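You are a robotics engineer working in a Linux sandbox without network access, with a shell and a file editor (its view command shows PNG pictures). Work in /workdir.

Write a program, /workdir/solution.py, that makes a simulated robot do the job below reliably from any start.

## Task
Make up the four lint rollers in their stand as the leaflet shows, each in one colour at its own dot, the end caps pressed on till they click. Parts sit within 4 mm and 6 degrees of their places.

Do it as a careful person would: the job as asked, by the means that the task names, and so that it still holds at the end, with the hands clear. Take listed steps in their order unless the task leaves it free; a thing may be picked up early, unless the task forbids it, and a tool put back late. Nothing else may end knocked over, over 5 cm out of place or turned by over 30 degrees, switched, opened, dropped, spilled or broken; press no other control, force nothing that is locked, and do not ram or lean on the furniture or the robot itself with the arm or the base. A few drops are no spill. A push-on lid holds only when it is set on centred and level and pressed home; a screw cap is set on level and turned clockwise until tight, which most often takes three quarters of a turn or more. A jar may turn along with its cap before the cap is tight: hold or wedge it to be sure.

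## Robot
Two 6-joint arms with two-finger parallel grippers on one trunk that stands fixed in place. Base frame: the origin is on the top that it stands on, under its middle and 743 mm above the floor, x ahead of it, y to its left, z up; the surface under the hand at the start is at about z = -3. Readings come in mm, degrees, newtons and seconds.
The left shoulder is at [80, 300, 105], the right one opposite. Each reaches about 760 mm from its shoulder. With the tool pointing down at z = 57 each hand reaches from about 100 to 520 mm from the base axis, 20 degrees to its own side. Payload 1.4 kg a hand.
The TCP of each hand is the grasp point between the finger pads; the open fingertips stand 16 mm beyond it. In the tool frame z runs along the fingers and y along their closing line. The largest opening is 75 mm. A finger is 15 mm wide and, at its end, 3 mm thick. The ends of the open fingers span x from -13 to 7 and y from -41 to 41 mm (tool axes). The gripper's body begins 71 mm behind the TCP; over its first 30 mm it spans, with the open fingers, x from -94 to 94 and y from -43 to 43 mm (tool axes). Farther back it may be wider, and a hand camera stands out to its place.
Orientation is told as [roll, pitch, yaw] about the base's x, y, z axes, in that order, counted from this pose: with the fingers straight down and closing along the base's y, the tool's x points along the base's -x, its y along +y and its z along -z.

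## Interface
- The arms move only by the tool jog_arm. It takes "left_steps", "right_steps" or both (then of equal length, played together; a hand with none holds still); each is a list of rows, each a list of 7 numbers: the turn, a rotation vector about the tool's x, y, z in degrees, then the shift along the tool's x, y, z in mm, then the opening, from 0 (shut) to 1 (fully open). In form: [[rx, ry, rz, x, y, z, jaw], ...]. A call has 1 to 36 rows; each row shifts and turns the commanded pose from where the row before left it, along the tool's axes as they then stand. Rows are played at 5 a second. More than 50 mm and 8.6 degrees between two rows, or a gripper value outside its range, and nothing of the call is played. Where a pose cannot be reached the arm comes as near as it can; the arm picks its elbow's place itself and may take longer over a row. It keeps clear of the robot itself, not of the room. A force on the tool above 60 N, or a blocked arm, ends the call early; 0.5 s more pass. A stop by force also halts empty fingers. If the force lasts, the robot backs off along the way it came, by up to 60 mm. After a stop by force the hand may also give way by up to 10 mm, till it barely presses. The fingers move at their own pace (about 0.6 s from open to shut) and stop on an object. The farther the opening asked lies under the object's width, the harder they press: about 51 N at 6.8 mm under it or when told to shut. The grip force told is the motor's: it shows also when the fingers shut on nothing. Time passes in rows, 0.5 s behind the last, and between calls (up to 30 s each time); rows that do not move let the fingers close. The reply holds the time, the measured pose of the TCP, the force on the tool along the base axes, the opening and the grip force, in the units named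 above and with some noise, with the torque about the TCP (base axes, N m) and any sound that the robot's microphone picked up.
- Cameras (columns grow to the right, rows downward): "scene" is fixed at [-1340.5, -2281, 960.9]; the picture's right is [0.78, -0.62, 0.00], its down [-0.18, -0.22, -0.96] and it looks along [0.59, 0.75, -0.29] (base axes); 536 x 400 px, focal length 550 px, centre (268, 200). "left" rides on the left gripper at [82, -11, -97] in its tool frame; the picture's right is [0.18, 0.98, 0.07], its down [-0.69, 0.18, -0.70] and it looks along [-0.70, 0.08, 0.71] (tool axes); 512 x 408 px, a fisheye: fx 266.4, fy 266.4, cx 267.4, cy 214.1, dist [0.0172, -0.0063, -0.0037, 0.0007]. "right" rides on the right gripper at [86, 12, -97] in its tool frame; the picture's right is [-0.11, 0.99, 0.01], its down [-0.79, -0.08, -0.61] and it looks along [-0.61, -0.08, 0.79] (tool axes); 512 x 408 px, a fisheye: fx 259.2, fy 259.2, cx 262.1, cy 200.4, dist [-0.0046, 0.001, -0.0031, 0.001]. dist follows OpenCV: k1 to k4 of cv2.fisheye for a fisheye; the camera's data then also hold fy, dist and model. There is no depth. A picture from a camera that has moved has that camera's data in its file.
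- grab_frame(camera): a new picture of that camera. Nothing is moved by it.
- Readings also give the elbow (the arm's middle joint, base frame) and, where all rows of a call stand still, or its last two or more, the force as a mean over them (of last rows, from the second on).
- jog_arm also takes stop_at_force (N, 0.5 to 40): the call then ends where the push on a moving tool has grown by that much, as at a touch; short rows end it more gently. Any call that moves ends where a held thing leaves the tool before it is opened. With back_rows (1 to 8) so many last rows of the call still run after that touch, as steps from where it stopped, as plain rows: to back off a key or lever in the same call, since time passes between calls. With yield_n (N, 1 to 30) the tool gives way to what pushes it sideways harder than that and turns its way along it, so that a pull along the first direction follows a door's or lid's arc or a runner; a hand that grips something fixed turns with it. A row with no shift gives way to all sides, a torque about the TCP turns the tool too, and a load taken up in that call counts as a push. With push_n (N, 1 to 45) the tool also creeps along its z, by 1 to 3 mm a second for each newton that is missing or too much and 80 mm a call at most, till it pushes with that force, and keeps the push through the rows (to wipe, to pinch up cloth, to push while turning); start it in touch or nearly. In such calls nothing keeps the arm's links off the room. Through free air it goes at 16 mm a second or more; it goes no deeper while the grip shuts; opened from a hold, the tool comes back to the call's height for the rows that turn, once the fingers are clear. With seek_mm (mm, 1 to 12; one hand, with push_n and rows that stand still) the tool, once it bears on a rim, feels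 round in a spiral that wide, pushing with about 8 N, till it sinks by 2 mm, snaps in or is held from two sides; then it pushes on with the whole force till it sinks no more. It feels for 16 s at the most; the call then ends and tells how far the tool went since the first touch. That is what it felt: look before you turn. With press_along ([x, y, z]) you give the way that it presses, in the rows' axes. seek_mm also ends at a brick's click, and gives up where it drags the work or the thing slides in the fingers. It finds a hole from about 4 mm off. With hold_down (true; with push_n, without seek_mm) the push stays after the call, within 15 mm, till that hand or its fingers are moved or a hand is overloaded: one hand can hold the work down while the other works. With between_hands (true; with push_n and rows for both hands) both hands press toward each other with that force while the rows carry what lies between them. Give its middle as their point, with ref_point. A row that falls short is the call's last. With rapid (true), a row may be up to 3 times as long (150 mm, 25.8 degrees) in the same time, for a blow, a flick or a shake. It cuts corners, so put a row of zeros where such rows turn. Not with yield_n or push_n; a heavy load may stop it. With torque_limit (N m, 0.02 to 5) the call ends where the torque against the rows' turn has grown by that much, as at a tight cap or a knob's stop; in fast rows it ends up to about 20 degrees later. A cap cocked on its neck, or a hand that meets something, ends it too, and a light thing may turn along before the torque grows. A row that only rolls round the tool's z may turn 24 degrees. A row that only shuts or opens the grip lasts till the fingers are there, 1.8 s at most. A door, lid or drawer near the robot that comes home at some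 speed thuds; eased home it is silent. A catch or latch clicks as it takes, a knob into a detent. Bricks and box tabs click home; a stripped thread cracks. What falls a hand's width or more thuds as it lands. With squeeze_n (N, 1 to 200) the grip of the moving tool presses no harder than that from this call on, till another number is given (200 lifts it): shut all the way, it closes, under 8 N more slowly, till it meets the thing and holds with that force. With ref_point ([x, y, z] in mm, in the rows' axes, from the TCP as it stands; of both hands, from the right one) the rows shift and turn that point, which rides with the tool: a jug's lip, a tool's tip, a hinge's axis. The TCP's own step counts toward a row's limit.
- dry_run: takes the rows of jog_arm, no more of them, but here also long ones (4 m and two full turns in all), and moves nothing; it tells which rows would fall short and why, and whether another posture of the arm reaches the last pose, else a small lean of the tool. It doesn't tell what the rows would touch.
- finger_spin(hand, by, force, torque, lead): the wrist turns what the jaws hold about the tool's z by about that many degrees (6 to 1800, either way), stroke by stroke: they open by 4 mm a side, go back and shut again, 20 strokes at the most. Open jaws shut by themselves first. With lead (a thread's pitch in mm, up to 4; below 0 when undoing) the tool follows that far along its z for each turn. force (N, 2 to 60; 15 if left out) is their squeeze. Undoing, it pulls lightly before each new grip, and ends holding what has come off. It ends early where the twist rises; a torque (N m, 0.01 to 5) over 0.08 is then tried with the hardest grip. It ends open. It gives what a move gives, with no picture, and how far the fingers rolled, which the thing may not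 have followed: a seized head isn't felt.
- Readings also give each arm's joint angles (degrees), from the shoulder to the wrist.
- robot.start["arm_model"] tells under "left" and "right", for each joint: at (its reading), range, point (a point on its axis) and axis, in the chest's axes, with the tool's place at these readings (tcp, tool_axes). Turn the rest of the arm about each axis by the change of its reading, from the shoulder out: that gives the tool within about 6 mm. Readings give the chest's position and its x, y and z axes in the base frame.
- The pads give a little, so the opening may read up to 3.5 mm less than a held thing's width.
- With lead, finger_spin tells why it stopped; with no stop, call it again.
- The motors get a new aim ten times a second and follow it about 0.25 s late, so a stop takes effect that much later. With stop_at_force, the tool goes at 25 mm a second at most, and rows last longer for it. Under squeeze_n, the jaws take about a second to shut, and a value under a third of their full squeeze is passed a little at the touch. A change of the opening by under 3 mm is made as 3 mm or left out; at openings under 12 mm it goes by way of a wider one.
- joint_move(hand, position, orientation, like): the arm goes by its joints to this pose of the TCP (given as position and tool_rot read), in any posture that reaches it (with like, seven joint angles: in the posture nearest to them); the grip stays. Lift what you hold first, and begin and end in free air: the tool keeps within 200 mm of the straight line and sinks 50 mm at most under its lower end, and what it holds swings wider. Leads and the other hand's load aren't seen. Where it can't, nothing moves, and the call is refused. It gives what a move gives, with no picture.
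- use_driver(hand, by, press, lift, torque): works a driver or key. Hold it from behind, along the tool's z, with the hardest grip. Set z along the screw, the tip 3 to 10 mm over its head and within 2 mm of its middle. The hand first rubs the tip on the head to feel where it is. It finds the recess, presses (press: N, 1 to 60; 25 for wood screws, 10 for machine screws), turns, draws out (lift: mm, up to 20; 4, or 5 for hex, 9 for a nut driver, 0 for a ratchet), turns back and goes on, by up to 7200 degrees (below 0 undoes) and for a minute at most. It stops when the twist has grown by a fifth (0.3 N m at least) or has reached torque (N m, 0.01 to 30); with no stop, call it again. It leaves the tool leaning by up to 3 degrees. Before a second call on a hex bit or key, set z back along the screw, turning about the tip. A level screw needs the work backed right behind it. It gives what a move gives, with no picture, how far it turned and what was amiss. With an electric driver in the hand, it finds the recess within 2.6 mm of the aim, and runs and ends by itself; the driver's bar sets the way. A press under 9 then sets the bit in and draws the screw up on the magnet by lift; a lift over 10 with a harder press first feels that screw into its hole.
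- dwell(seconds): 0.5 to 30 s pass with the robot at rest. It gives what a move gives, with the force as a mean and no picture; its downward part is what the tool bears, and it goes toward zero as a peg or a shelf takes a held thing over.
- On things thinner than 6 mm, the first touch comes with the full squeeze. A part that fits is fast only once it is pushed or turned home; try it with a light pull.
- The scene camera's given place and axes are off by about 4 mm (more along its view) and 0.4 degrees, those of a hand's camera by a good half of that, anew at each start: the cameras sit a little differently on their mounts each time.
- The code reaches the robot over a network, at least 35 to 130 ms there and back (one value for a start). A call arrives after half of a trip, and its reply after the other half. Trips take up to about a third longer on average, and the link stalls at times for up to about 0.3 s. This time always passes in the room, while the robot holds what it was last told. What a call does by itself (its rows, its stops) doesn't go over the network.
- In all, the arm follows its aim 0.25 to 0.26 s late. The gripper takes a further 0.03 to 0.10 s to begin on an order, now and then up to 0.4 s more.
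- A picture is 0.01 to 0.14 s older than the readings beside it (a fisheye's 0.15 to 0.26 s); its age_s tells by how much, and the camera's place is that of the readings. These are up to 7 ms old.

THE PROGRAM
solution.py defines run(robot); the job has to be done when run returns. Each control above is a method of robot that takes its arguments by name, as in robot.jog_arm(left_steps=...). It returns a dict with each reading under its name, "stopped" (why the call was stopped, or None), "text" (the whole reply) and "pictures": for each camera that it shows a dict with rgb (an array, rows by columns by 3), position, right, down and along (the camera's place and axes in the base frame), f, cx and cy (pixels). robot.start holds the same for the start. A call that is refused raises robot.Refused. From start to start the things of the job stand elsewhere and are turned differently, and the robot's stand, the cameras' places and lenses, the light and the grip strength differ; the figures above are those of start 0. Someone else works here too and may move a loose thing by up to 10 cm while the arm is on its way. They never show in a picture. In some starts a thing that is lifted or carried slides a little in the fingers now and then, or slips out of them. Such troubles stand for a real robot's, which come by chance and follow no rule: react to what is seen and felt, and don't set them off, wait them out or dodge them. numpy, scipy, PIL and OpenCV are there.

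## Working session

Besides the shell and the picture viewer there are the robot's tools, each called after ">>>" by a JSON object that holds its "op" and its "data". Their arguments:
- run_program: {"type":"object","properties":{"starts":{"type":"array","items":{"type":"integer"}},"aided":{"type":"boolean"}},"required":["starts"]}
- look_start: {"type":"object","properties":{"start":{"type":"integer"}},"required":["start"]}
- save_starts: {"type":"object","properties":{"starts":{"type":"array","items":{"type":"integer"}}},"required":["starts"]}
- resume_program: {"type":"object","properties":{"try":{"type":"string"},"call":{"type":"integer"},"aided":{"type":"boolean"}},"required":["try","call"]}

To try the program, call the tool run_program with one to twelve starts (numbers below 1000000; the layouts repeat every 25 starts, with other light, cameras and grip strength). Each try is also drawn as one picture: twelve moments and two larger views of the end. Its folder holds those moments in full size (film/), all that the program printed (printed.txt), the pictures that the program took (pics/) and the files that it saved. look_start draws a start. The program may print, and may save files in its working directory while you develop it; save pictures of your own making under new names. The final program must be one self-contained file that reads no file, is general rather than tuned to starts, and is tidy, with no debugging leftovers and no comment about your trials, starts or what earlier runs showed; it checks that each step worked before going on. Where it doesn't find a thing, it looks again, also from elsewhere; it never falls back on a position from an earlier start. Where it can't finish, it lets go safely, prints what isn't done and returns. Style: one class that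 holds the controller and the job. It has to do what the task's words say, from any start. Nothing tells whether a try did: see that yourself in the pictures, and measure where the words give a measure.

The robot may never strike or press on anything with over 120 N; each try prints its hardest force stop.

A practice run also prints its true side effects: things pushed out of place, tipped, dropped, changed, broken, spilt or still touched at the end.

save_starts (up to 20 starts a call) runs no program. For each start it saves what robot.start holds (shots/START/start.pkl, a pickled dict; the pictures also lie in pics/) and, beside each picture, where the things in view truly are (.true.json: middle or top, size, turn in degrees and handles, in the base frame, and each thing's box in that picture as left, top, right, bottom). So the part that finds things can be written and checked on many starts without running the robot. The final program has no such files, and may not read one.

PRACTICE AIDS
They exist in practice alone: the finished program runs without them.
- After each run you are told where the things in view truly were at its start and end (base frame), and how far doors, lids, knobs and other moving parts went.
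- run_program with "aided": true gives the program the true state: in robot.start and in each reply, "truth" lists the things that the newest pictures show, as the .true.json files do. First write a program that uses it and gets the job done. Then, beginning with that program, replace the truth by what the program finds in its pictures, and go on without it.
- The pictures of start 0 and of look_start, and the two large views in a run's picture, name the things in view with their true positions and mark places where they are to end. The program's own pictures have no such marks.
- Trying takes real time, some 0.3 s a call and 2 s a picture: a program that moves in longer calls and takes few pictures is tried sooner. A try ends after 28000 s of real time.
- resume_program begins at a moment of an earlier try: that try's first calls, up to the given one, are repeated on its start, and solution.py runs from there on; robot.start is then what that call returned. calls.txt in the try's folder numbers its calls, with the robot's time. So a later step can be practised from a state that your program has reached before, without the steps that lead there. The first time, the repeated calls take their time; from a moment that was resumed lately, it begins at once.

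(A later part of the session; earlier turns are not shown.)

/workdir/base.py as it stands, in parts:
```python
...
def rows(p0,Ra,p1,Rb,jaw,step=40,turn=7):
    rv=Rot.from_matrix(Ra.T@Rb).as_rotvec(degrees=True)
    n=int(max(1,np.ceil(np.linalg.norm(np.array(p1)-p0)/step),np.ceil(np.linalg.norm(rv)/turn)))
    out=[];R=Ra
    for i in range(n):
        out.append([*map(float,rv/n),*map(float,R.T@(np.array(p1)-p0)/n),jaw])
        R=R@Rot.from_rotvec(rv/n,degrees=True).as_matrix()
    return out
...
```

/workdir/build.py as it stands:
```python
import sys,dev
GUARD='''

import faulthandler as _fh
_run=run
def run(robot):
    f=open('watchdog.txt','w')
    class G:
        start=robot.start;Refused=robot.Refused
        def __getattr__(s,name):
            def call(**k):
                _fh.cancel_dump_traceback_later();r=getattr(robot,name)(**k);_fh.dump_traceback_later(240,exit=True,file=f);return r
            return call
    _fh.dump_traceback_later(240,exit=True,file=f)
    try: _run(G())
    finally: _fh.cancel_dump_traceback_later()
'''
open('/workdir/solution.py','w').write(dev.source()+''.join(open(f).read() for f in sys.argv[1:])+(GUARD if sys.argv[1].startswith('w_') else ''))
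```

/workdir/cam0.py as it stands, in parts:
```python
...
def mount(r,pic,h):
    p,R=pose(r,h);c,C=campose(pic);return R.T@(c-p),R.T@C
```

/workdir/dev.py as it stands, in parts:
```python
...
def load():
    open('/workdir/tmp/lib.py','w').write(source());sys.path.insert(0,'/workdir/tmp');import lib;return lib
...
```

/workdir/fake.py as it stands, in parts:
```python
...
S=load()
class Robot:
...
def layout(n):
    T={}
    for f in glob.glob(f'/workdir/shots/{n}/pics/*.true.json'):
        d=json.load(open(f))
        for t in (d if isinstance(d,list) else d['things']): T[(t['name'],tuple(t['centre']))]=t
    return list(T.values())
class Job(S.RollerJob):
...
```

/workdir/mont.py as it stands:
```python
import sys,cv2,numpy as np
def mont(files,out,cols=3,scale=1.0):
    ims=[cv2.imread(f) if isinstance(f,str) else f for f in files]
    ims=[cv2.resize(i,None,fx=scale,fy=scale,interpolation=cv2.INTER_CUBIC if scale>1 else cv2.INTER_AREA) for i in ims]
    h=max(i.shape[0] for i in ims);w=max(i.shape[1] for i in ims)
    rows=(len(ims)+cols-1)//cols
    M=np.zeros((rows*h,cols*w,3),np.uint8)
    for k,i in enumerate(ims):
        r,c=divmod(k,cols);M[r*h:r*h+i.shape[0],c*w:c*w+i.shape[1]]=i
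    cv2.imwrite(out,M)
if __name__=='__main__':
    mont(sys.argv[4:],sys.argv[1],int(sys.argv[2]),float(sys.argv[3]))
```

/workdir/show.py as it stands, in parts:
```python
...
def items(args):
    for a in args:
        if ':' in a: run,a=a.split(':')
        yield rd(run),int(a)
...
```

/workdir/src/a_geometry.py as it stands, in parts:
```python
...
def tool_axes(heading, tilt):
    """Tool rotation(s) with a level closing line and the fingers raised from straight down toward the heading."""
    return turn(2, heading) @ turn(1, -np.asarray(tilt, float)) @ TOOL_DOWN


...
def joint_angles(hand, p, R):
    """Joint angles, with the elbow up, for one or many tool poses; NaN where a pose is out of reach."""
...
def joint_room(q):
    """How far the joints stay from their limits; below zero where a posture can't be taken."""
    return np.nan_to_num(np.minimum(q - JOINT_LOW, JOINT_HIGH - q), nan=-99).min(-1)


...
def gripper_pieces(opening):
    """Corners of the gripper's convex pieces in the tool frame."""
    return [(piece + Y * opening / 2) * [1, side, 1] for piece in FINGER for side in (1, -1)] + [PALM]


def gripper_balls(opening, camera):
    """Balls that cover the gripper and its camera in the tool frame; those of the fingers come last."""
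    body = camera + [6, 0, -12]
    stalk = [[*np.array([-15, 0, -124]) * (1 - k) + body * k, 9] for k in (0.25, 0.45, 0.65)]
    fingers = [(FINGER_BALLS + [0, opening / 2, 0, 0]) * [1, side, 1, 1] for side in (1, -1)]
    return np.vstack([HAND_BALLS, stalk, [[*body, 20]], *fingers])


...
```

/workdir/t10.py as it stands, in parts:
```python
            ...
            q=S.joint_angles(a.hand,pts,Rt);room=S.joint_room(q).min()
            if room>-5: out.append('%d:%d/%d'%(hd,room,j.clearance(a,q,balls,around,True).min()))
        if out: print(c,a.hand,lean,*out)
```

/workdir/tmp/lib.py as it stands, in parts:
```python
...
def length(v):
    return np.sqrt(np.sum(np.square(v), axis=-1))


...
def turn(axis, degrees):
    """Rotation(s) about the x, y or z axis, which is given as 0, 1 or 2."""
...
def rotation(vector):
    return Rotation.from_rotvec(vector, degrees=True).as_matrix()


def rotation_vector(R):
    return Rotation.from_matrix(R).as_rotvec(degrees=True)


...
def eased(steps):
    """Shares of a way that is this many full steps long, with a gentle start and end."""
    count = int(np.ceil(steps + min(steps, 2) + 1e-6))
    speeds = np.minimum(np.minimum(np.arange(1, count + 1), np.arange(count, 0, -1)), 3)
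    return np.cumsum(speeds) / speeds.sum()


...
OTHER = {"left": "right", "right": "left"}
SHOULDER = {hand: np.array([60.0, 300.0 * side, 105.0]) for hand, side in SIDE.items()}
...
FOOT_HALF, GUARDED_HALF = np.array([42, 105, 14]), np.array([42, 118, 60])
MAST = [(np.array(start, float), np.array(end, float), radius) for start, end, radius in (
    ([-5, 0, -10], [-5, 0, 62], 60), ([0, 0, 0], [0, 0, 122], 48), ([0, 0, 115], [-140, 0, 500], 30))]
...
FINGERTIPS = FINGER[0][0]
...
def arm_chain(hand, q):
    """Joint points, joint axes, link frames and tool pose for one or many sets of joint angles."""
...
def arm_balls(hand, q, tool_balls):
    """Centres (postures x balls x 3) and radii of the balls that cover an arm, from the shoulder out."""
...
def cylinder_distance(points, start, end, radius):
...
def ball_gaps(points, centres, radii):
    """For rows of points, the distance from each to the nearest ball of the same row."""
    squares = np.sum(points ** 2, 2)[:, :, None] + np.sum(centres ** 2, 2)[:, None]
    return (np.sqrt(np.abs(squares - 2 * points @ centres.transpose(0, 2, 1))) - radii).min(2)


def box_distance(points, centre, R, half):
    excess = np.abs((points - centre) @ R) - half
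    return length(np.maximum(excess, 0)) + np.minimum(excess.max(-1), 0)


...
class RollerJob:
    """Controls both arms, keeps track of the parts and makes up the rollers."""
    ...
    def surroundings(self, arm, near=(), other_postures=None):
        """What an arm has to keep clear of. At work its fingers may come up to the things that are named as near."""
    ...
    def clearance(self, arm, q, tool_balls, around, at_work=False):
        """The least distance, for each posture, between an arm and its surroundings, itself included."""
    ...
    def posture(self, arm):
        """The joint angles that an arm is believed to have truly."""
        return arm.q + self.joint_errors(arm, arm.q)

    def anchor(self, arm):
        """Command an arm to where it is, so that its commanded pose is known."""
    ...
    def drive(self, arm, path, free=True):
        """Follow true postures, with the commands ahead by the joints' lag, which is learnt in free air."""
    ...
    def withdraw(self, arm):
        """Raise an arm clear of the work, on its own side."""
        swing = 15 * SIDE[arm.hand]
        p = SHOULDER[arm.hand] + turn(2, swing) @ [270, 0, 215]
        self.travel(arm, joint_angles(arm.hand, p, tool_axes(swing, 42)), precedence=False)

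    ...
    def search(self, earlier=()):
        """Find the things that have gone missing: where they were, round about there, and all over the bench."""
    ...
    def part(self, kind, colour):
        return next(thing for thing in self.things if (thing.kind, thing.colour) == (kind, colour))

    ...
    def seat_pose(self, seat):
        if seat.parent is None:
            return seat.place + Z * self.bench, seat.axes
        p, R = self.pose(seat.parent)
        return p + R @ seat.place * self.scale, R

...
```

```bash
cd /workdir && grep -h '!!' runs/022_start*/log.txt | grep -v 'snap\|left the tool' | cut -c1-330 | head -5; python - <<'EOF'
import pickle,re,collections
out,m=pickle.load(open('runs/023_start5/guard.pkl','rb'))
C=collections.Counter(re.sub(r'-?\d+(\.\d+)?','#',l)[:260] for h,p,t in out for l in t.split('\n'))
for k,v in C.most_common(14): print(v,k)
print([t for h,p,t in out if 'itself' in t or 'own' in t][0][:700])
EOF
```

```text
208   !! jog_arm left hand out of reach, approached as far as the arm can: row 1 (row 1: the arm can't take that pose from this posture; short by 0.0 mm and 4.0 degrees)
428   !! jog_arm right hand out of reach, approached as far as the arm can: row 8 (row 8: the arm would meet the robot's body; short by 9.0 mm and 2.0 degrees)
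432   !! jog_arm right hand out of reach, approached as far as the arm can: row 3 (row 3: the arm would meet the robot's body; short by 8.0 mm and 0.0 degrees)
434   !! jog_arm right hand out of reach, approached as far as the arm can: row 2 (row 2: the arm would meet the robot's body; short by 5.0 mm and 0.0 degrees)
436   !! jog_arm right hand out of reach, approached as far as the arm can: row 2 (row 2: the arm would meet the robot's body; short by 5.0 mm and 0.0 degrees)
268 every row is in reach
40 right hand would fall short: row #, #, #, #, #, #, #, #, #, #, # (row #: the arm would meet the robot's body; short by # mm and # degrees; no clear posture reaches the last pose from here)
39 right hand would fall short: row #, #, #, #, #, #, #, #, # (row #: the arm would meet the robot's body; short by # mm and # degrees; no clear posture reaches the last pose from here)
27 right hand would fall short: row #, #, #, #, #, #, #, #, #, #, #, # (row #: the arm would meet the robot's body; short by # mm and # degrees; no clear posture reaches the last pose from here)
26 right hand would fall short: row #, #, #, #, #, #, #, #, #, #, #, #, # (row #: the arm would meet the robot's body; short by # mm and # degrees; no clear posture reaches the last pose from here)
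26 right hand would fall short: row #, #, #, #, #, #, # (row #: the arm would meet the robot's body; short by # mm and # degrees; no clear posture reaches the last pose from here)
25 right hand would fall short: row # (row #: the arm would meet the robot's body; short by # mm and # degrees; no clear posture reaches the last pose from here; it does with the tool turned by [#, #, #] degrees about the base axes)
24 right hand would fall short: row #, #, #, #, #, # (row #: the arm would meet the robot's body; short by # mm and # degrees; no clear posture reaches the last pose from here; it does with the tool turned by [#, #, #] degrees about the base axes)
22 right hand would fall short: row #, #, #, #, #, # (row #: the arm would meet the robot's body; short by # mm and # degrees; no clear posture reaches the last pose from here)
20 right hand would fall short: row #, #, #, #, #, #, #, #, #, #, # (row #: the arm would meet the robot's body; short by # mm and # degrees; no clear posture reaches the last pose from here; it does with the tool turned by [#, #, #] degrees about the base axes)
18 right hand would fall short: row #, #, #, #, #, #, #, #, #, # (row #: the arm would meet the robot's body; short by # mm and # degrees; no clear posture reaches the last pose from here; it does with the tool turned by [#, #, #] degrees about the base axes)
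17 right hand would fall short: row #, #, #, #, # (row #: the arm would meet the robot's body; short by # mm and # degrees; no clear posture reaches the last pose from here)
17 right hand would fall short: row #, #, #, #, # (row #: the arm would meet the robot's body; short by # mm and # degrees; no clear posture reaches the last pose from here; it does with the tool turned by [#, #, #] degrees about the base axes)
17 right hand would fall short: row #, #, #, #, #, #, # (row #: the arm would meet the robot's body; short by # mm and # degrees; no clear posture reaches the last pose from here; it does with the tool turned by [#, #, #] degrees about the base axes)Traceback (most recent call last):
  File "<stdin>", line 5, in <module>
IndexError: list index out of range
```

```bash
cd /workdir && cat > t35.py <<'EOF'
from fake import *
j=Job.__new__(Job);vars(j).update(pickle.load(open('tmp/stuck6.pkl','rb')));print(j.scale)
for c in j.stand.order:
  seat=j.seat('ring',c);p,R=j.seat_pose(seat)
  if p[1]>-200: continue
  print(c,p)
  for a in j.arms.values():
    ar=j.surroundings(a,[j.part('handle',c).slot,j.part('ring',c).slot],[])
    for lean in (-20,0,20,35,45,50,55,60,70,85):
        best=[]
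        for h in range(-180,180,3):
            T=S.tool_axes(h,lean);pts=p+np.outer([40,70,100,140],S.Z)-T@S.FINGERTIPS;q=S.joint_angles(a.hand,pts,T[None]);room=S.joint_room(q)
            if room.min()>-30:
                g=j.clearance(a,q,S.gripper_balls(66,a.mount[0]),ar,True);best.append((min(room.min(),g[1:].min()),h,room.round(),g.round(),q[-1].round()))
        if best: print(' ',a.hand,lean,*max(best,key=lambda b:b[0])[1:])
EOF
OMP_NUM_THREADS=1 timeout 300 python t35.py; sed -n '/^def joint_angles/,/^def arm_jacobian/p' src/a_geometry.py
```

```text
1.0038164351471943
red [ 169.87 -221.77  100.19]
  left 45 -78 [50. 42. 31.  8.] [-6. 13. 36. 63.] [-78.  37. -58.  66.  -0.  -0.]
  left 50 -90 [58. 51. 42. 26.] [-5.  8. 17. 34.] [-75.  28. -40.  52.  11.  10.]
  left 55 -36 [38. 38. 30.  7.] [ 3.  3. 13. 44.] [-88.  40. -59.  68. -40. -37.]
  left 60 -30 [29. 29. 29. 11.] [ 9. 13. 15. 42.] [-91.  39. -55.  65. -49. -42.]
  left 70 -27 [19. 19. 19. 19.] [ 5. 17. 18. 40.] [-93.  31. -33.  44. -59. -38.]
  left 85 -33 [16. 16. 16. 16.] [-3. 13. 13. 30.] [-95.  19.   3. -11. -62.  -9.]
  right -20 -156 [-19. -19. -19. -22.] [-3.  0. 14. 36.] [  75.  -45.   15.  107.   15. -131.]
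  right 0 36 [ -1.  -7. -14. -23.] [-9.  1. 19. 31.] [ 36. -11.  -7. 108.   0.  -0.]
  right 20 36 [  9.   3.  -2. -10.] [ 1. 18. 32. 38.] [ 35. -27.   2.  95.  -0.  -1.]
  right 35 36 [16. 11.  7. -0.] [ 1. 11. 30. 45.] [ 35. -41.  11.  85.  -1.  -1.]
  right 45 45 [17. 14. 10.  4.] [-18.   6.  22.  44.] [ 16. -49.  16.  81. -20. -22.]
  right 50 48 [13. 10.  6.  1.] [-20.  -0.  22.  41.] [ -2. -50.  18.  84. -36. -37.]
  right 55 24 [ 7.  3. -1. -6.] [-11.  -4.  12.  43.] [ 90. -51.  19.  91.  48.  52.]
  right 60 33 [ 4.  1. -2. -6.] [-31. -12.   9.  18.] [101. -57.  22.  91.  53.  51.]
blue [ 157.46 -300.15  100.19]
  left 60 -69 [50. 43. 34. 17.] [-9. -2. 13. 47.] [-84.  39. -49.  41. -13.  -8.]
  left 70 -42 [32. 32. 32. 19.] [-7.  2.  6. 36.] [-92.  42. -47.  35. -46. -22.]
  left 85 -48 [34. 34. 34. 34.] [-13.  -0.  -0.   9.] [-93.  28.  -9. -12. -44.  -5.]
  right 0 0 [ -4. -10. -16. -25.] [ 0. 13. 19. 26.] [ -0. -18.  -2. 110.   0.  -0.]
  right 20 0 [  3.  -2.  -7. -15.] [ 1. 15. 24. 28.] [ -0. -33.   4. 100.  -0.  -0.]
  right 35 0 [ 8.  4.  0. -6.] [-8.  9. 24. 37.] [ -0. -46.  10.  91.  -0.  -0.]
  right 45 0 [8. 8. 5. 0.] [-13.   2.   4.   4.] [ -2. -55.  16.  85.  -1.  -1.]
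def joint_angles(hand, p, R):
    """Joint angles, with the elbow up, for one or many tool poses; NaN where a pose is out of reach."""
    centre = p - R @ WRIST_TO_TCP - SHOULDER[hand]
    swing = np.degrees(np.arctan2(centre[..., 1], centre[..., 0]))
    M = turn(2, -swing) @ R @ FLANGE.T
    sideways = -np.degrees(np.arcsin(np.clip(M[..., 1, 0], -1, 1)))
    pitch = np.degrees(np.arctan2(-M[..., 2, 0], M[..., 0, 0]))
    M = turn(2, sideways) @ turn(1, -pitch) @ M
    roll = np.degrees(np.arctan2(M[..., 2, 1], M[..., 1, 1]))
    out = length(centre[..., :2]) - SHOULDER_OFFSET - WRIST * np.cos(pitch * DEGREE)
    up = centre[..., 2] + WRIST * np.sin(pitch * DEGREE)
    fore = length(FOREARM)
    cosine = (out ** 2 + up ** 2 - UPPER_ARM ** 2 - fore ** 2) / (2 * UPPER_ARM * fore)
    bend = np.where(np.abs(cosine) <= 1, np.arccos(np.clip(cosine, -1, 1)), np.nan)
    shoulder = np.degrees(np.arctan2(out, up) - np.arctan2(fore * np.sin(bend), UPPER_ARM + fore * np.cos(bend)))
    elbow = np.degrees(bend + np.arctan2(FOREARM[2], FOREARM[0])) - 90
    return np.stack([swing, shoulder, elbow, pitch - shoulder - elbow, sideways, roll], -1)


def joint_room(q):
    """How far the joints stay from their limits; below zero where a posture can't be taken."""
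    return np.nan_to_num(np.minimum(q - JOINT_LOW, JOINT_HIGH - q), nan=-99).min(-1)


def arm_jacobian(chain, point):
```

```bash
cd /workdir && cat > t36.py <<'EOF'
from fake import *
for n in sorted(int(x) for x in os.listdir('shots')):
    T=layout(n);s=[t for t in T if 'stand' in t['name']][0];c=np.array(s['centre']);yaw=[v for k,v in s.items() if 'turn' in k][0];R=S.turn(2,yaw)
    so=np.array([c+R@[(i-1.5)*79,8,0] for i in range(4)])
    print(n,c[:2].round(),round(yaw),'R',S.length((so-S.SHOULDER['right'])[:,:2]).round(),'L',S.length((so-S.SHOULDER['left'])[:,:2]).round())
    if n in(6,):
        for t in T: print('   ',t['name'],np.array(t['centre']).round(),((np.array(t['centre'])-c)@R).round())
EOF
OMP_NUM_THREADS=1 python t36.py; ls runs/003_start6 | head; cat t1.py
```

```text
calls.txt
film
film.png
pics
printed.txt
solution.py
from dev import *
from mont import mont
S=load()
def setup(d,step=1,n=22):
    L=pickle.load(open(d+'/log.pkl','rb'))
    rb=types.SimpleNamespace(start=L['start']);job=S.RollerJob(rb);job.list_parts();views=[]
    for v in L['log'][::step][:n]:
        job.take_reading(v['r']);rb.grab_frame=lambda camera:{'pictures':{camera:v['pic']}}
        if 'slack' in v: job.arms[v['h']].slack=v['slack']
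        views.append(job.picture(job.arms[v['h']]));job.arms[v['h']].palettes.append(views[-1].palette)
    return L,job,views
if __name__=='__main__':
  for d in sys.argv[1:]:
    t=time.time();L,job,views=setup(d)
    job.map_bench(views);print(d,'%.0fs bench %.1f scale %.3f'%(time.time()-t,job.bench,job.scale),[(x.kind,x.colour) for x in job.things if not x.rest])
    if 'truth' not in L['start']: continue
    e=np.array([d for n,d in compare(S,job,L['start']['truth'])]);ok=abs(e).max(1)<20
    print('  err mean',e[ok].mean(0),'sd',e[ok].std(0),'missed',[t['centre'] for t,k in zip(L['start']['truth'],ok) if not k])
    print('  boxes',*[np.r_[(b[0]-b[1]@(b[2]*[1,1,1]))[:2],(b[0]-b[1]@(b[2]*[1,-1,1]))[:2]].astype(int) for b in job.boxes])
  mont([overlay(S,job,v,1) for v in job.revisit(views)],'tmp/a.png',5,0.78)Traceback (most recent call last):
  File "/workdir/t36.py", line 3, in <module>
    T=layout(n);s=[t for t in T if 'stand' in t['name']][0];c=np.array(s['centre']);yaw=[v for k,v in s.items() if 'turn' in k][0];R=S.turn(2,yaw)
                                                                                        ~~~~~~~~~~~~~~~~~~~~~~~~~~~~~~~~~~~~~~~^^^
IndexError: list index out of range
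```

```bash
cd /workdir && sed -i "s/if 'turn' in k\]/if 'turn' in k or 'yaw' in k]/" t36.py && OMP_NUM_THREADS=1 python t36.py
```

```text
0 [ 207. -141.] -95 R [322. 253. 193. 150.] L [363. 432. 504. 578.]
1 [211. -31.] 89 R [206. 270. 340. 414.] L [471. 397. 325. 257.]
2 [ 275. -114.] -90 R [377. 317. 267. 233.] L [370. 436. 505. 577.]
4 [279. -98.] -93 R [396. 333. 277. 236.] L [364. 426. 492. 562.]
5 [ 260. -114.] -90 R [369. 307. 254. 219.] L [361. 428. 499. 572.]
6 [ 185. -184.] -99 R [277. 207. 148. 114.] L [398. 467. 539. 613.]
    roller stand [ 185. -184.   15.] [0. 0. 0.]
    orange roller handle [ 233. -518.   19.] [322. 100.   4.]
    orange guard ring [ 367. -239.    0.] [ 26. 188. -15.]
    sticky refill [303.  54.  43.] [-254.   79.   28.]
    blue roller handle [ 231. -417.   19.] [223.  82.   4.]
    blue guard ring [259. 207.   0.] [-398.   12.  -15.]
    roller core [186. 119.  43.] [-299.  -46.   28.]
    sticky refill [ 87. 143.  43.] [-308. -148.   28.]
    green roller handle [ 233. -568.   19.] [372. 107.   4.]
    green guard ring [331. -39.   0.] [-166.  122.  -15.]
    roller core [111.   5.  43.] [-175. -103.   28.]
    sticky refill [389.  54.  43.] [-267.  164.   28.]
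    red roller handle [ 232. -467.   19.] [272.  91.   4.]
    red guard ring [ 297. -260.    0.] [ 58. 123. -15.]
    roller core [424. 192.  43.] [-409.  177.   28.]
    sticky refill [533.  54.  43.] [-290.  306.   28.]
7 [199. -76.] 124 R [233. 242. 275. 325.] L [518. 441. 365. 290.]
8 [ 279. -134.] -95 R [370. 308. 257. 222.] L [396. 458. 524. 594.]
9 [277. -86.] -82 R [392. 336. 290. 260.] L [339. 410. 483. 557.]
10 [ 248. -102.] -91 R [373. 308. 251. 210.] L [346. 413. 483. 556.]
11 [ 249. -116.] -96 R [367. 300. 241. 196.] L [365. 428. 495. 566.]
12 [ 271. -114.] -91 R [376. 315. 263. 227.] L [369. 434. 503. 575.]
13 [180. -80.] 118 R [202. 224. 268. 326.] L [517. 439. 361. 285.]
14 [ 251. -141.] -89 R [340. 281. 233. 205.] L [378. 448. 520. 594.]
15 [ 211. -145.] 94 R [156. 186. 239. 304.] L [584. 506. 430. 354.]
16 [185. -58.] 95 R [177. 235. 303. 375.] L [493. 416. 339. 263.]
17 [251.  57.] -83 R [510. 442. 378. 321.] L [223. 281. 347. 418.]
18 [ 198. -112.] -96 R [344. 272. 205. 150.] L [335. 403. 474. 547.]
19 [ 213. -155.] -92 R [311. 246. 191. 159.] L [375. 446. 520. 595.]
```

```bash
cd /workdir && cat > w_guard.py <<'EOF'

import pickle,time
def run(robot):
    j=RollerJob(robot);rng=np.random.default_rng(2);out=[];t0=time.time()
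    for a in j.arms.values():
        j.anchor(a);j.drive(a,j.posture(a)-eased(1)[:,None]*[0,3,3,0,0,0]);j.withdraw(a)
    for hand,count in (('right',1500),('left',900)):
        arm=j.arms[hand];N=300000
        for base,cnt in ((hand,count),(OTHER[hand],count//2)):
            p=SHOULDER[base]*[1,1,0]+turn(2,rng.uniform(-120,120,N))[...,0]*rng.uniform(70,240,N)[:,None];p[:,2]=rng.choice([0,0,0,5,40,60,80],N)+rng.uniform(-6,6,N)
            R=tool_axes(rng.uniform(-180,180,N),rng.uniform(-25,70,N));q=joint_angles(hand,p-R@FINGERTIPS,R);q=q[joint_room(q)>-3][:30000]
            c,r=arm_balls(hand,q,gripper_balls(75,arm.mount[0]))
            own=(ball_gaps(c[:,14:],c[:,:6],r[:6])-r[14:]).min(1)
            foot=(box_distance(c[:,14:],SHOULDER[base]*[1,1,0],np.eye(3),GUARDED_HALF)-r[14:]).min(1)
            mast=np.min([(cylinder_distance(c,*m)-r).min(1) for m in MAST],0)
            low=(c[...,2]-r)[:,2:].min(1)>-10;g=np.minimum(own,foot)
            sel=np.flatnonzero(low&(g<12)&(g>-28)&(mast>0))[:cnt];print(hand,base,len(sel))
            for i in sel:
                if time.time()-t0>1100: break
                ch=arm_chain(hand,q[i]);top=joint_angles(hand,ch.p+Z*40,ch.R);path=np.vstack([np.linspace(arm.q,top,5)[1:],q[i]]);ch=arm_chain(hand,path);P,R=arm.aim;rows=[];jaw=float(rng.choice([1,1,0.7]))
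                for a,B in zip(ch.p,ch.R):
                    sw,sh=rotation_vector(R.T@B).round(2),((a-P)@R).round(1);rows.append(np.r_[sw,sh,jaw].tolist());P,R=P+R@sh,R@rotation(sw)
                try: text=robot.dry_run(**{hand+'_steps':rows})['text']
                except Exception as e: text='REFUSED '+str(e)
                out.append((hand,base,q[i],jaw,text))
    pickle.dump((out,{h:(a.mount,a.q) for h,a in j.arms.items()}),open('guard.pkl','wb'));print(len(out),time.time()-t0)
EOF
sed -i 's/top=joint_angles(hand,ch.p+Z\*40,ch.R);/top=q[i]-[0,3,8,0,0,0];/' w_guard.py; python build.py w_guard.py && cat > tmp/sm.py <<'EOF'
import sys;sys.path.insert(0,'/workdir')
import fake,pickle,solution,os
os.chdir('/workdir/tmp');rb=fake.Robot(pickle.load(open('/workdir/shots/5/start.pkl','rb')));rb.dry_run=lambda **k:{'text':'x'};solution.run(rb)
EOF
OMP_NUM_THREADS=1 timeout 200 python tmp/sm.py
```

```text
right right 1500
right left 750
left left 900
left right 450
3600 3.948542833328247
```

>>> {"op": "run_program", "data": {"starts": [5], "aided": true}}

```text
start 5: the program ran to its end; ended at 228 s after 3606 calls; force stops 0; side effects: none; picture: runs/025_start5/film.png
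truly, at the start (base frame, mm): roller stand middle [260.0, -114.0, 15.0], turned -90.0 degrees; orange roller handle middle [274.0, -436.0, 20.0], turned -98.0 degrees; orange guard ring middle [355.0, -211.0, 1.0], turned 30.0 degrees; roller core middle [306.0, 292.0, 43.0], turned 123.0 degrees; sticky refill middle [584.0, 199.0, 43.0], turned -175.0 degrees; blue roller handle middle [288.0, -340.0, 20.0], turned -98.0 degrees; blue guard ring middle [377.0, -58.0, 1.0], turned -132.0 degrees; roller core middle [439.0, 339.0, 43.0], turned -80.0 degrees; sticky refill middle [385.0, 239.0, 43.0], turned 39.0 degrees; green roller handle middle [267.0, -487.0, 20.0], turned -98.0 degrees; green guard ring middle [485.0, 255.0, 1.0], turned 164.0 degrees; roller core middle [133.0, 2.0, 43.0], turned -151.0 degrees; sticky refill middle [445.0, 132.0, 43.0], turned -17.0 degrees; red roller handle middle [281.0, -388.0, 20.0], turned -98.0 degrees; red guard ring middle [381.0, -140.0, 1.0], turned -87.0 degrees; roller core middle [196.0, 123.0, 43.0], turned -22.0 degrees
truly, at the end (base frame, mm): roller stand middle [260.0, -114.0, 15.0], turned -90.0 degrees; orange roller handle middle [274.0, -436.0, 20.0], turned -98.0 degrees; orange guard ring middle [355.0, -211.0, 1.0], turned 30.0 degrees; roller core middle [306.0, 292.0, 43.0], turned 123.0 degrees; sticky refill middle [584.0, 199.0, 43.0], turned -175.0 degrees; blue roller handle middle [288.0, -340.0, 20.0], turned -98.0 degrees; blue guard ring middle [377.0, -58.0, 1.0], turned -132.0 degrees; roller core middle [439.0, 339.0, 43.0], turned -80.0 degrees; sticky refill middle [385.0, 239.0, 43.0], turned 39.0 degrees; green roller handle middle [267.0, -487.0, 20.0], turned -98.0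 degrees; green guard ring middle [485.0, 255.0, 1.0], turned 164.0 degrees; roller core middle [133.0, 2.0, 43.0], turned -151.0 degrees; sticky refill middle [445.0, 132.0, 43.0], turned -17.0 degrees; red roller handle middle [281.0, -388.0, 20.0], turned -98.0 degrees; red guard ring middle [381.0, -140.0, 1.0], turned -87.0 degrees; roller core middle [196.0, 123.0, 43.0], turned -22.0 degrees
right right 1500
right left 750
left left 900
left right 450
3600 367.29706597328186
```

```bash
cd /workdir && cat > t37.py <<'EOF'
from dev import *
import re,collections
S=load()
out,m=pickle.load(open('runs/025_start5/guard.pkl','rb'))
if __name__=='__main__':
  C=collections.Counter(re.sub(r'(row )?-?\d+(\.\d+)?,? ?','',t)[10:230] for *_,t in out)
  for k,v in C.most_common(9): print(v,k)
def label(t):
    if 'every row is in reach' in t: return 0
    if 'no clear posture' in t: return 1
    rows=re.search(r'short: row ([\d, ]+)',t)
    return 0 if rows and '5' not in rows.group(1) else -1
D=[]
for hand,base,q,jaw,t in out:
    if label(t)>=0:
        c,r=S.arm_balls(hand,q[None],S.gripper_balls(75*jaw,m[hand][0][0]));ch=S.arm_chain(hand,q)
        own=(S.ball_gaps(c[:,14:],c[:,:6],r[:6])-r[14:]).min();foot=(S.box_distance(c[0,14:],S.SHOULDER[base]*[1,1,0],np.eye(3),S.GUARDED_HALF)-r[14:]).min()
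        D.append(S.Record(hand=hand,base=base,q=q,jaw=jaw,y=label(t),own=own,foot=foot,p=ch.p-S.SHOULDER[base]*[1,1,0],R=ch.R,c=c[0]-S.SHOULDER[base]*[1,1,0],r=r))
if __name__=='__main__':
  for same in (True,False):
    for jaw in (1,0.7):
        d=[x for x in D if (x.hand==x.base)==same and x.jaw==jaw and x.own>8]
        print(same,jaw,'foot',*['%d:%d/%d'%(g,sum(x.y for x in d if g<=x.foot<g+4),sum(1 for x in d if g<=x.foot<g+4)) for g in range(-28,16,4)])
  d=[x for x in D if x.foot>8];print('own',*['%d:%d/%d'%(g,sum(x.y for x in d if g<=x.own<g+4),sum(1 for x in d if g<=x.own<g+4)) for g in range(-28,16,4)])
  # free space carved by the accepted poses: lowest z reached over each cell
  pts=[]
  for x in D:
    if x.y==0:
        for piece in S.gripper_pieces(75)[:4]:
            w=np.random.dirichlet(np.ones(len(piece))*0.15,250);pts.append((w@piece)@x.R.T+x.p)
  P=np.vstack(pts);P[:,1]=abs(P[:,1]);print('x\\y',*['%4d'%y for y in range(0,150,8)])
  for a in range(-48,96,8): print('%3d'%a,*['%4d'%min(P[(abs(P[:,0]-a)<4)&(abs(P[:,1]-y)<4),2].min(initial=999),999) for y in range(0,150,8)])
EOF
OMP_NUM_THREADS=1 timeout 300 python t37.py; grep -n "^def gripper_pieces" -A5 src/a_geometry.py
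```

```text
1342 is in reach
729  would fall short: (: the arm would meet the robot's body; short by mm and degrees; no clear posture reaches the last pose from here; it does with the tool turned by [] degrees about the base axes)
451 would fall short: (: the arm would meet the robot's body; short by mm and degrees; no clear posture reaches the last pose from here; it does with the tool turned by [] degrees about the base axes)
270  would fall short: (: the arm would meet the robot's body; short by mm and degrees; no clear posture reaches the last pose from here)
178  would fall short: (: the arm would meet the other arm; short by mm and degrees; no clear posture reaches the last pose from here)
165  would fall short: (: the arm would meet the other arm; short by mm and degrees; no clear posture reaches the last pose from here; it does with the tool turned by [] degrees about the base axes)
159 would fall short: (: the arm would meet the robot's body; short by mm and degrees; no clear posture reaches the last pose from here)
109 would fall short: (: the arm would meet the other arm; short by mm and degrees; no clear posture reaches the last pose from here)
84 would fall short: (: the arm would meet the other arm; short by mm and degrees; no clear posture reaches the last pose from here; it does with the tool turned by [] degrees about the base axes)
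True 1 foot -28:32/32 -24:37/38 -20:38/45 -16:27/47 -12:18/46 -8:5/54 -4:4/53 0:1/57 4:0/69 8:0/52 12:0/6
True 0.7 foot -28:9/9 -24:20/21 -20:26/27 -16:16/20 -12:20/28 -8:20/34 -4:5/33 0:1/36 4:1/41 8:0/38 12:2/32
False 1 foot -28:60/60 -24:73/73 -20:93/94 -16:69/75 -12:53/65 -8:44/84 -4:33/71 0:32/93 4:20/81 8:9/65 12:0/0
False 0.7 foot -28:24/24 -24:21/21 -20:35/35 -16:45/47 -12:23/32 -8:29/39 -4:15/35 0:9/31 4:14/40 8:5/19 12:3/21
own -28:34/34 -24:44/44 -20:61/61 -16:71/71 -12:57/69 -8:68/83 -4:40/70 0:29/110 4:14/102 8:5/92 12:2/20
x\y    0    8   16   24   32   40   48   56   64   72   80   88   96  104  112  120  128  136  144
-48  999  999  999  999  999   15   -5   57   22    6    8    2   -6   -5    1   -6   -4   -2   -2
-40  999  999  999  999  999   10   -2   66   41    5   10    2   -2   -5    1    1   -1   -1    0
-32  999  999  999  999  999  138   -2   70   82   72   59   52   36    2    3   -1   -7   -3   -3
-24  999  999  999  999  999  999  150  112   73   74   61   60   53    3    0   -7   -8  -10   -8
-16  999  999  999  999  999  150  122   99   73   63   62   56   58   50    6    0   -5   -4    2
 -8  999  999  999  999  999  999  137   95   64   67   65   56   56   55    5   -1   -7   -5    1
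  0  999  999  999  999  999  999  142   74   58   70   69   62   60   55   39    4   -4   -9   -3
  8  999  999  999  999  999  999   96   79   58   59   66   64   60   25   23   -2   -6   -5   -3
 16  999  999  999  999  999  119  101   89   61   58   59   58   56   -3   -5   -5   -6   -4   -2
 24  999  999  999  999  999  140   92   89   68   61   56   58   38   -4   -4   -4   -6    0   -4
 32  999  999  999  155    5   -4   -4   71   57   57   52   45   38   -6   -5   -8   -7   -3   -2
 40  999  999  142   13    4   -5   -2   13   -1   -4   -3   -6   16   -3   -5   -7   -4   -8   -4
 48   65  134   35   14    0   -7   -3   -5   -7   -1   -2   -9    0   -5   -4   -5   -7   -6   -2
 56   52    5    2    8   -1   -4   -2    0   -3   -3   -3   -7   -1    0   -5   -8  -10   -9   -4
 64   41    4   -5   -8   -5   -4   -4   -3   -5   -5   -1   -4   -2   -3   -6   -8   -5   -5   -4
 72   13    5    7    7   -5   -6   -2   -2   -2   -1   -5   -2   -3   -7   -4   -1   -4   -2   -3
 80    3    4    3   -4   -2    0   -4   -2   -2   -2   -2   -2   -4   -5   -4   -5   -3   -6    0
 88    7   -1    0   -3    2   -6    0    0    4   -1    0    1   -1   -3   -8   -7   -7   -7   -4
199:def gripper_pieces(opening):
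200-    """Corners of the gripper's convex pieces in the tool frame."""
201-    return [(piece + Y * opening / 2) * [1, side, 1] for piece in FINGER for side in (1, -1)] + [PALM]
202-
203-
204-def gripper_balls(opening, camera):
```

```bash
cd /workdir && cat > t38.py <<'EOF'
from t37 import *
from scipy.optimize import minimize
def cap(c,h,z): return S.length(c-np.stack([0*c[...,0],np.clip(c[...,1],-h,h),0*c[...,0]+z],-1))
for same in (True,False):
  for usejaw in (0,1):
    d=[x for x in D if (x.hand==x.base)==same and x.own>8];y=np.array([x.y for x in d])
    C=np.array([x.c[14:] if usejaw else S.arm_balls(x.hand,x.q[None],S.gripper_balls(75,m[x.hand][0][0]))[0][0,14:]-S.SHOULDER[x.base]*[1,1,0] for x in d]);r=d[0].r[14:]
    col=(S.cylinder_distance(C,0*S.Z,155*S.Z,65)-r).min(1);k=col>(-99 if same else 5);C,y=C[k],y[k]
    g=lambda v:(cap(C,v[0],v[1])-r).min(1)-v[2]
    f=lambda v:np.sum(-np.log(0.01+0.98/(1+np.exp(np.clip((2*y-1)*g(v)/2,-40,40)))))
    v=minimize(f,[80,25,34],method='Nelder-Mead');G=g(v.x)
    print(same,usejaw,v.x,round(v.fun),*['%d:%d/%d'%(a,y[(G>=a)&(G<a+3)].sum(),((G>=a)&(G<a+3)).sum()) for a in range(-12,18,3)])
EOF
OMP_NUM_THREADS=1 timeout 300 python t38.py; grep -n "^def cylinder_distance" -A16 src/a_geometry.py; grep -n "FOOT_HALF\|FEET\|GUARDED" src/*.py | cut -c1-150
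```

```text
True 0 [69.74 34.28 40.85] 158 -12:39/39 -9:38/39 -6:38/46 -3:33/55 0:20/48 3:8/60 6:2/58 9:0/54 12:0/70 15:1/66
True 1 [72.04 35.31 41.5 ] 225 -12:36/37 -9:33/35 -6:39/50 -3:24/43 0:22/61 3:9/64 6:13/53 9:0/60 12:1/66 15:1/65
False 0 [78.64 16.78 47.43] 59 -12:20/20 -9:24/24 -6:18/19 -3:15/24 0:12/30 3:2/34 6:1/51 9:0/51 12:0/45 15:0/28
False 1 [81.79 15.39 48.27] 85 -12:24/24 -9:21/21 -6:18/20 -3:21/34 0:9/28 3:5/48 6:2/44 9:0/42 12:0/45 15:1/45
221:def cylinder_distance(points, start, end, radius):
222-    half = length(end - start) / 2
223-    offset = points - (start + end) / 2
224-    along = offset @ unit(end - start)
225-    side = np.sqrt(np.maximum(np.einsum("...i,...i", offset, offset) - along ** 2, 0)) - radius
226-    ends = np.abs(along) - half
227-    return np.where((side > 0) & (ends > 0), np.hypot(side, ends), np.maximum(side, ends))
228-
229-
230-def ball_gaps(points, centres, radii):
231-    """For rows of points, the distance from each to the nearest ball of the same row."""
232-    squares = np.sum(points ** 2, 2)[:, :, None] + np.sum(centres ** 2, 2)[:, None]
233-    return (np.sqrt(np.abs(squares - 2 * points @ centres.transpose(0, 2, 1))) - radii).min(2)
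234-
235-
236-def box_distance(points, centre, R, half):
237-    excess = np.abs((points - centre) @ R) - half
src/a_geometry.py:106:FEET = [shoulder * [1, 1, 0] for shoulder in SHOULDER.values()]
src/a_geometry.py:107:FOOT_HALF, GUARDED_HALF = np.array([42, 105, 14]), np.array([42, 118, 60])
src/d_motion.py:33:        shapes += [(box_distance, (foot, np.eye(3), FOOT_HALF), True) for foot in FEET]
src/d_motion.py:48:        for foot in FEET:
src/d_motion.py:49:            own = np.minimum(own, box_distance(centres[:, hand:], foot, np.eye(3), GUARDED_HALF) - radii[hand:])
```

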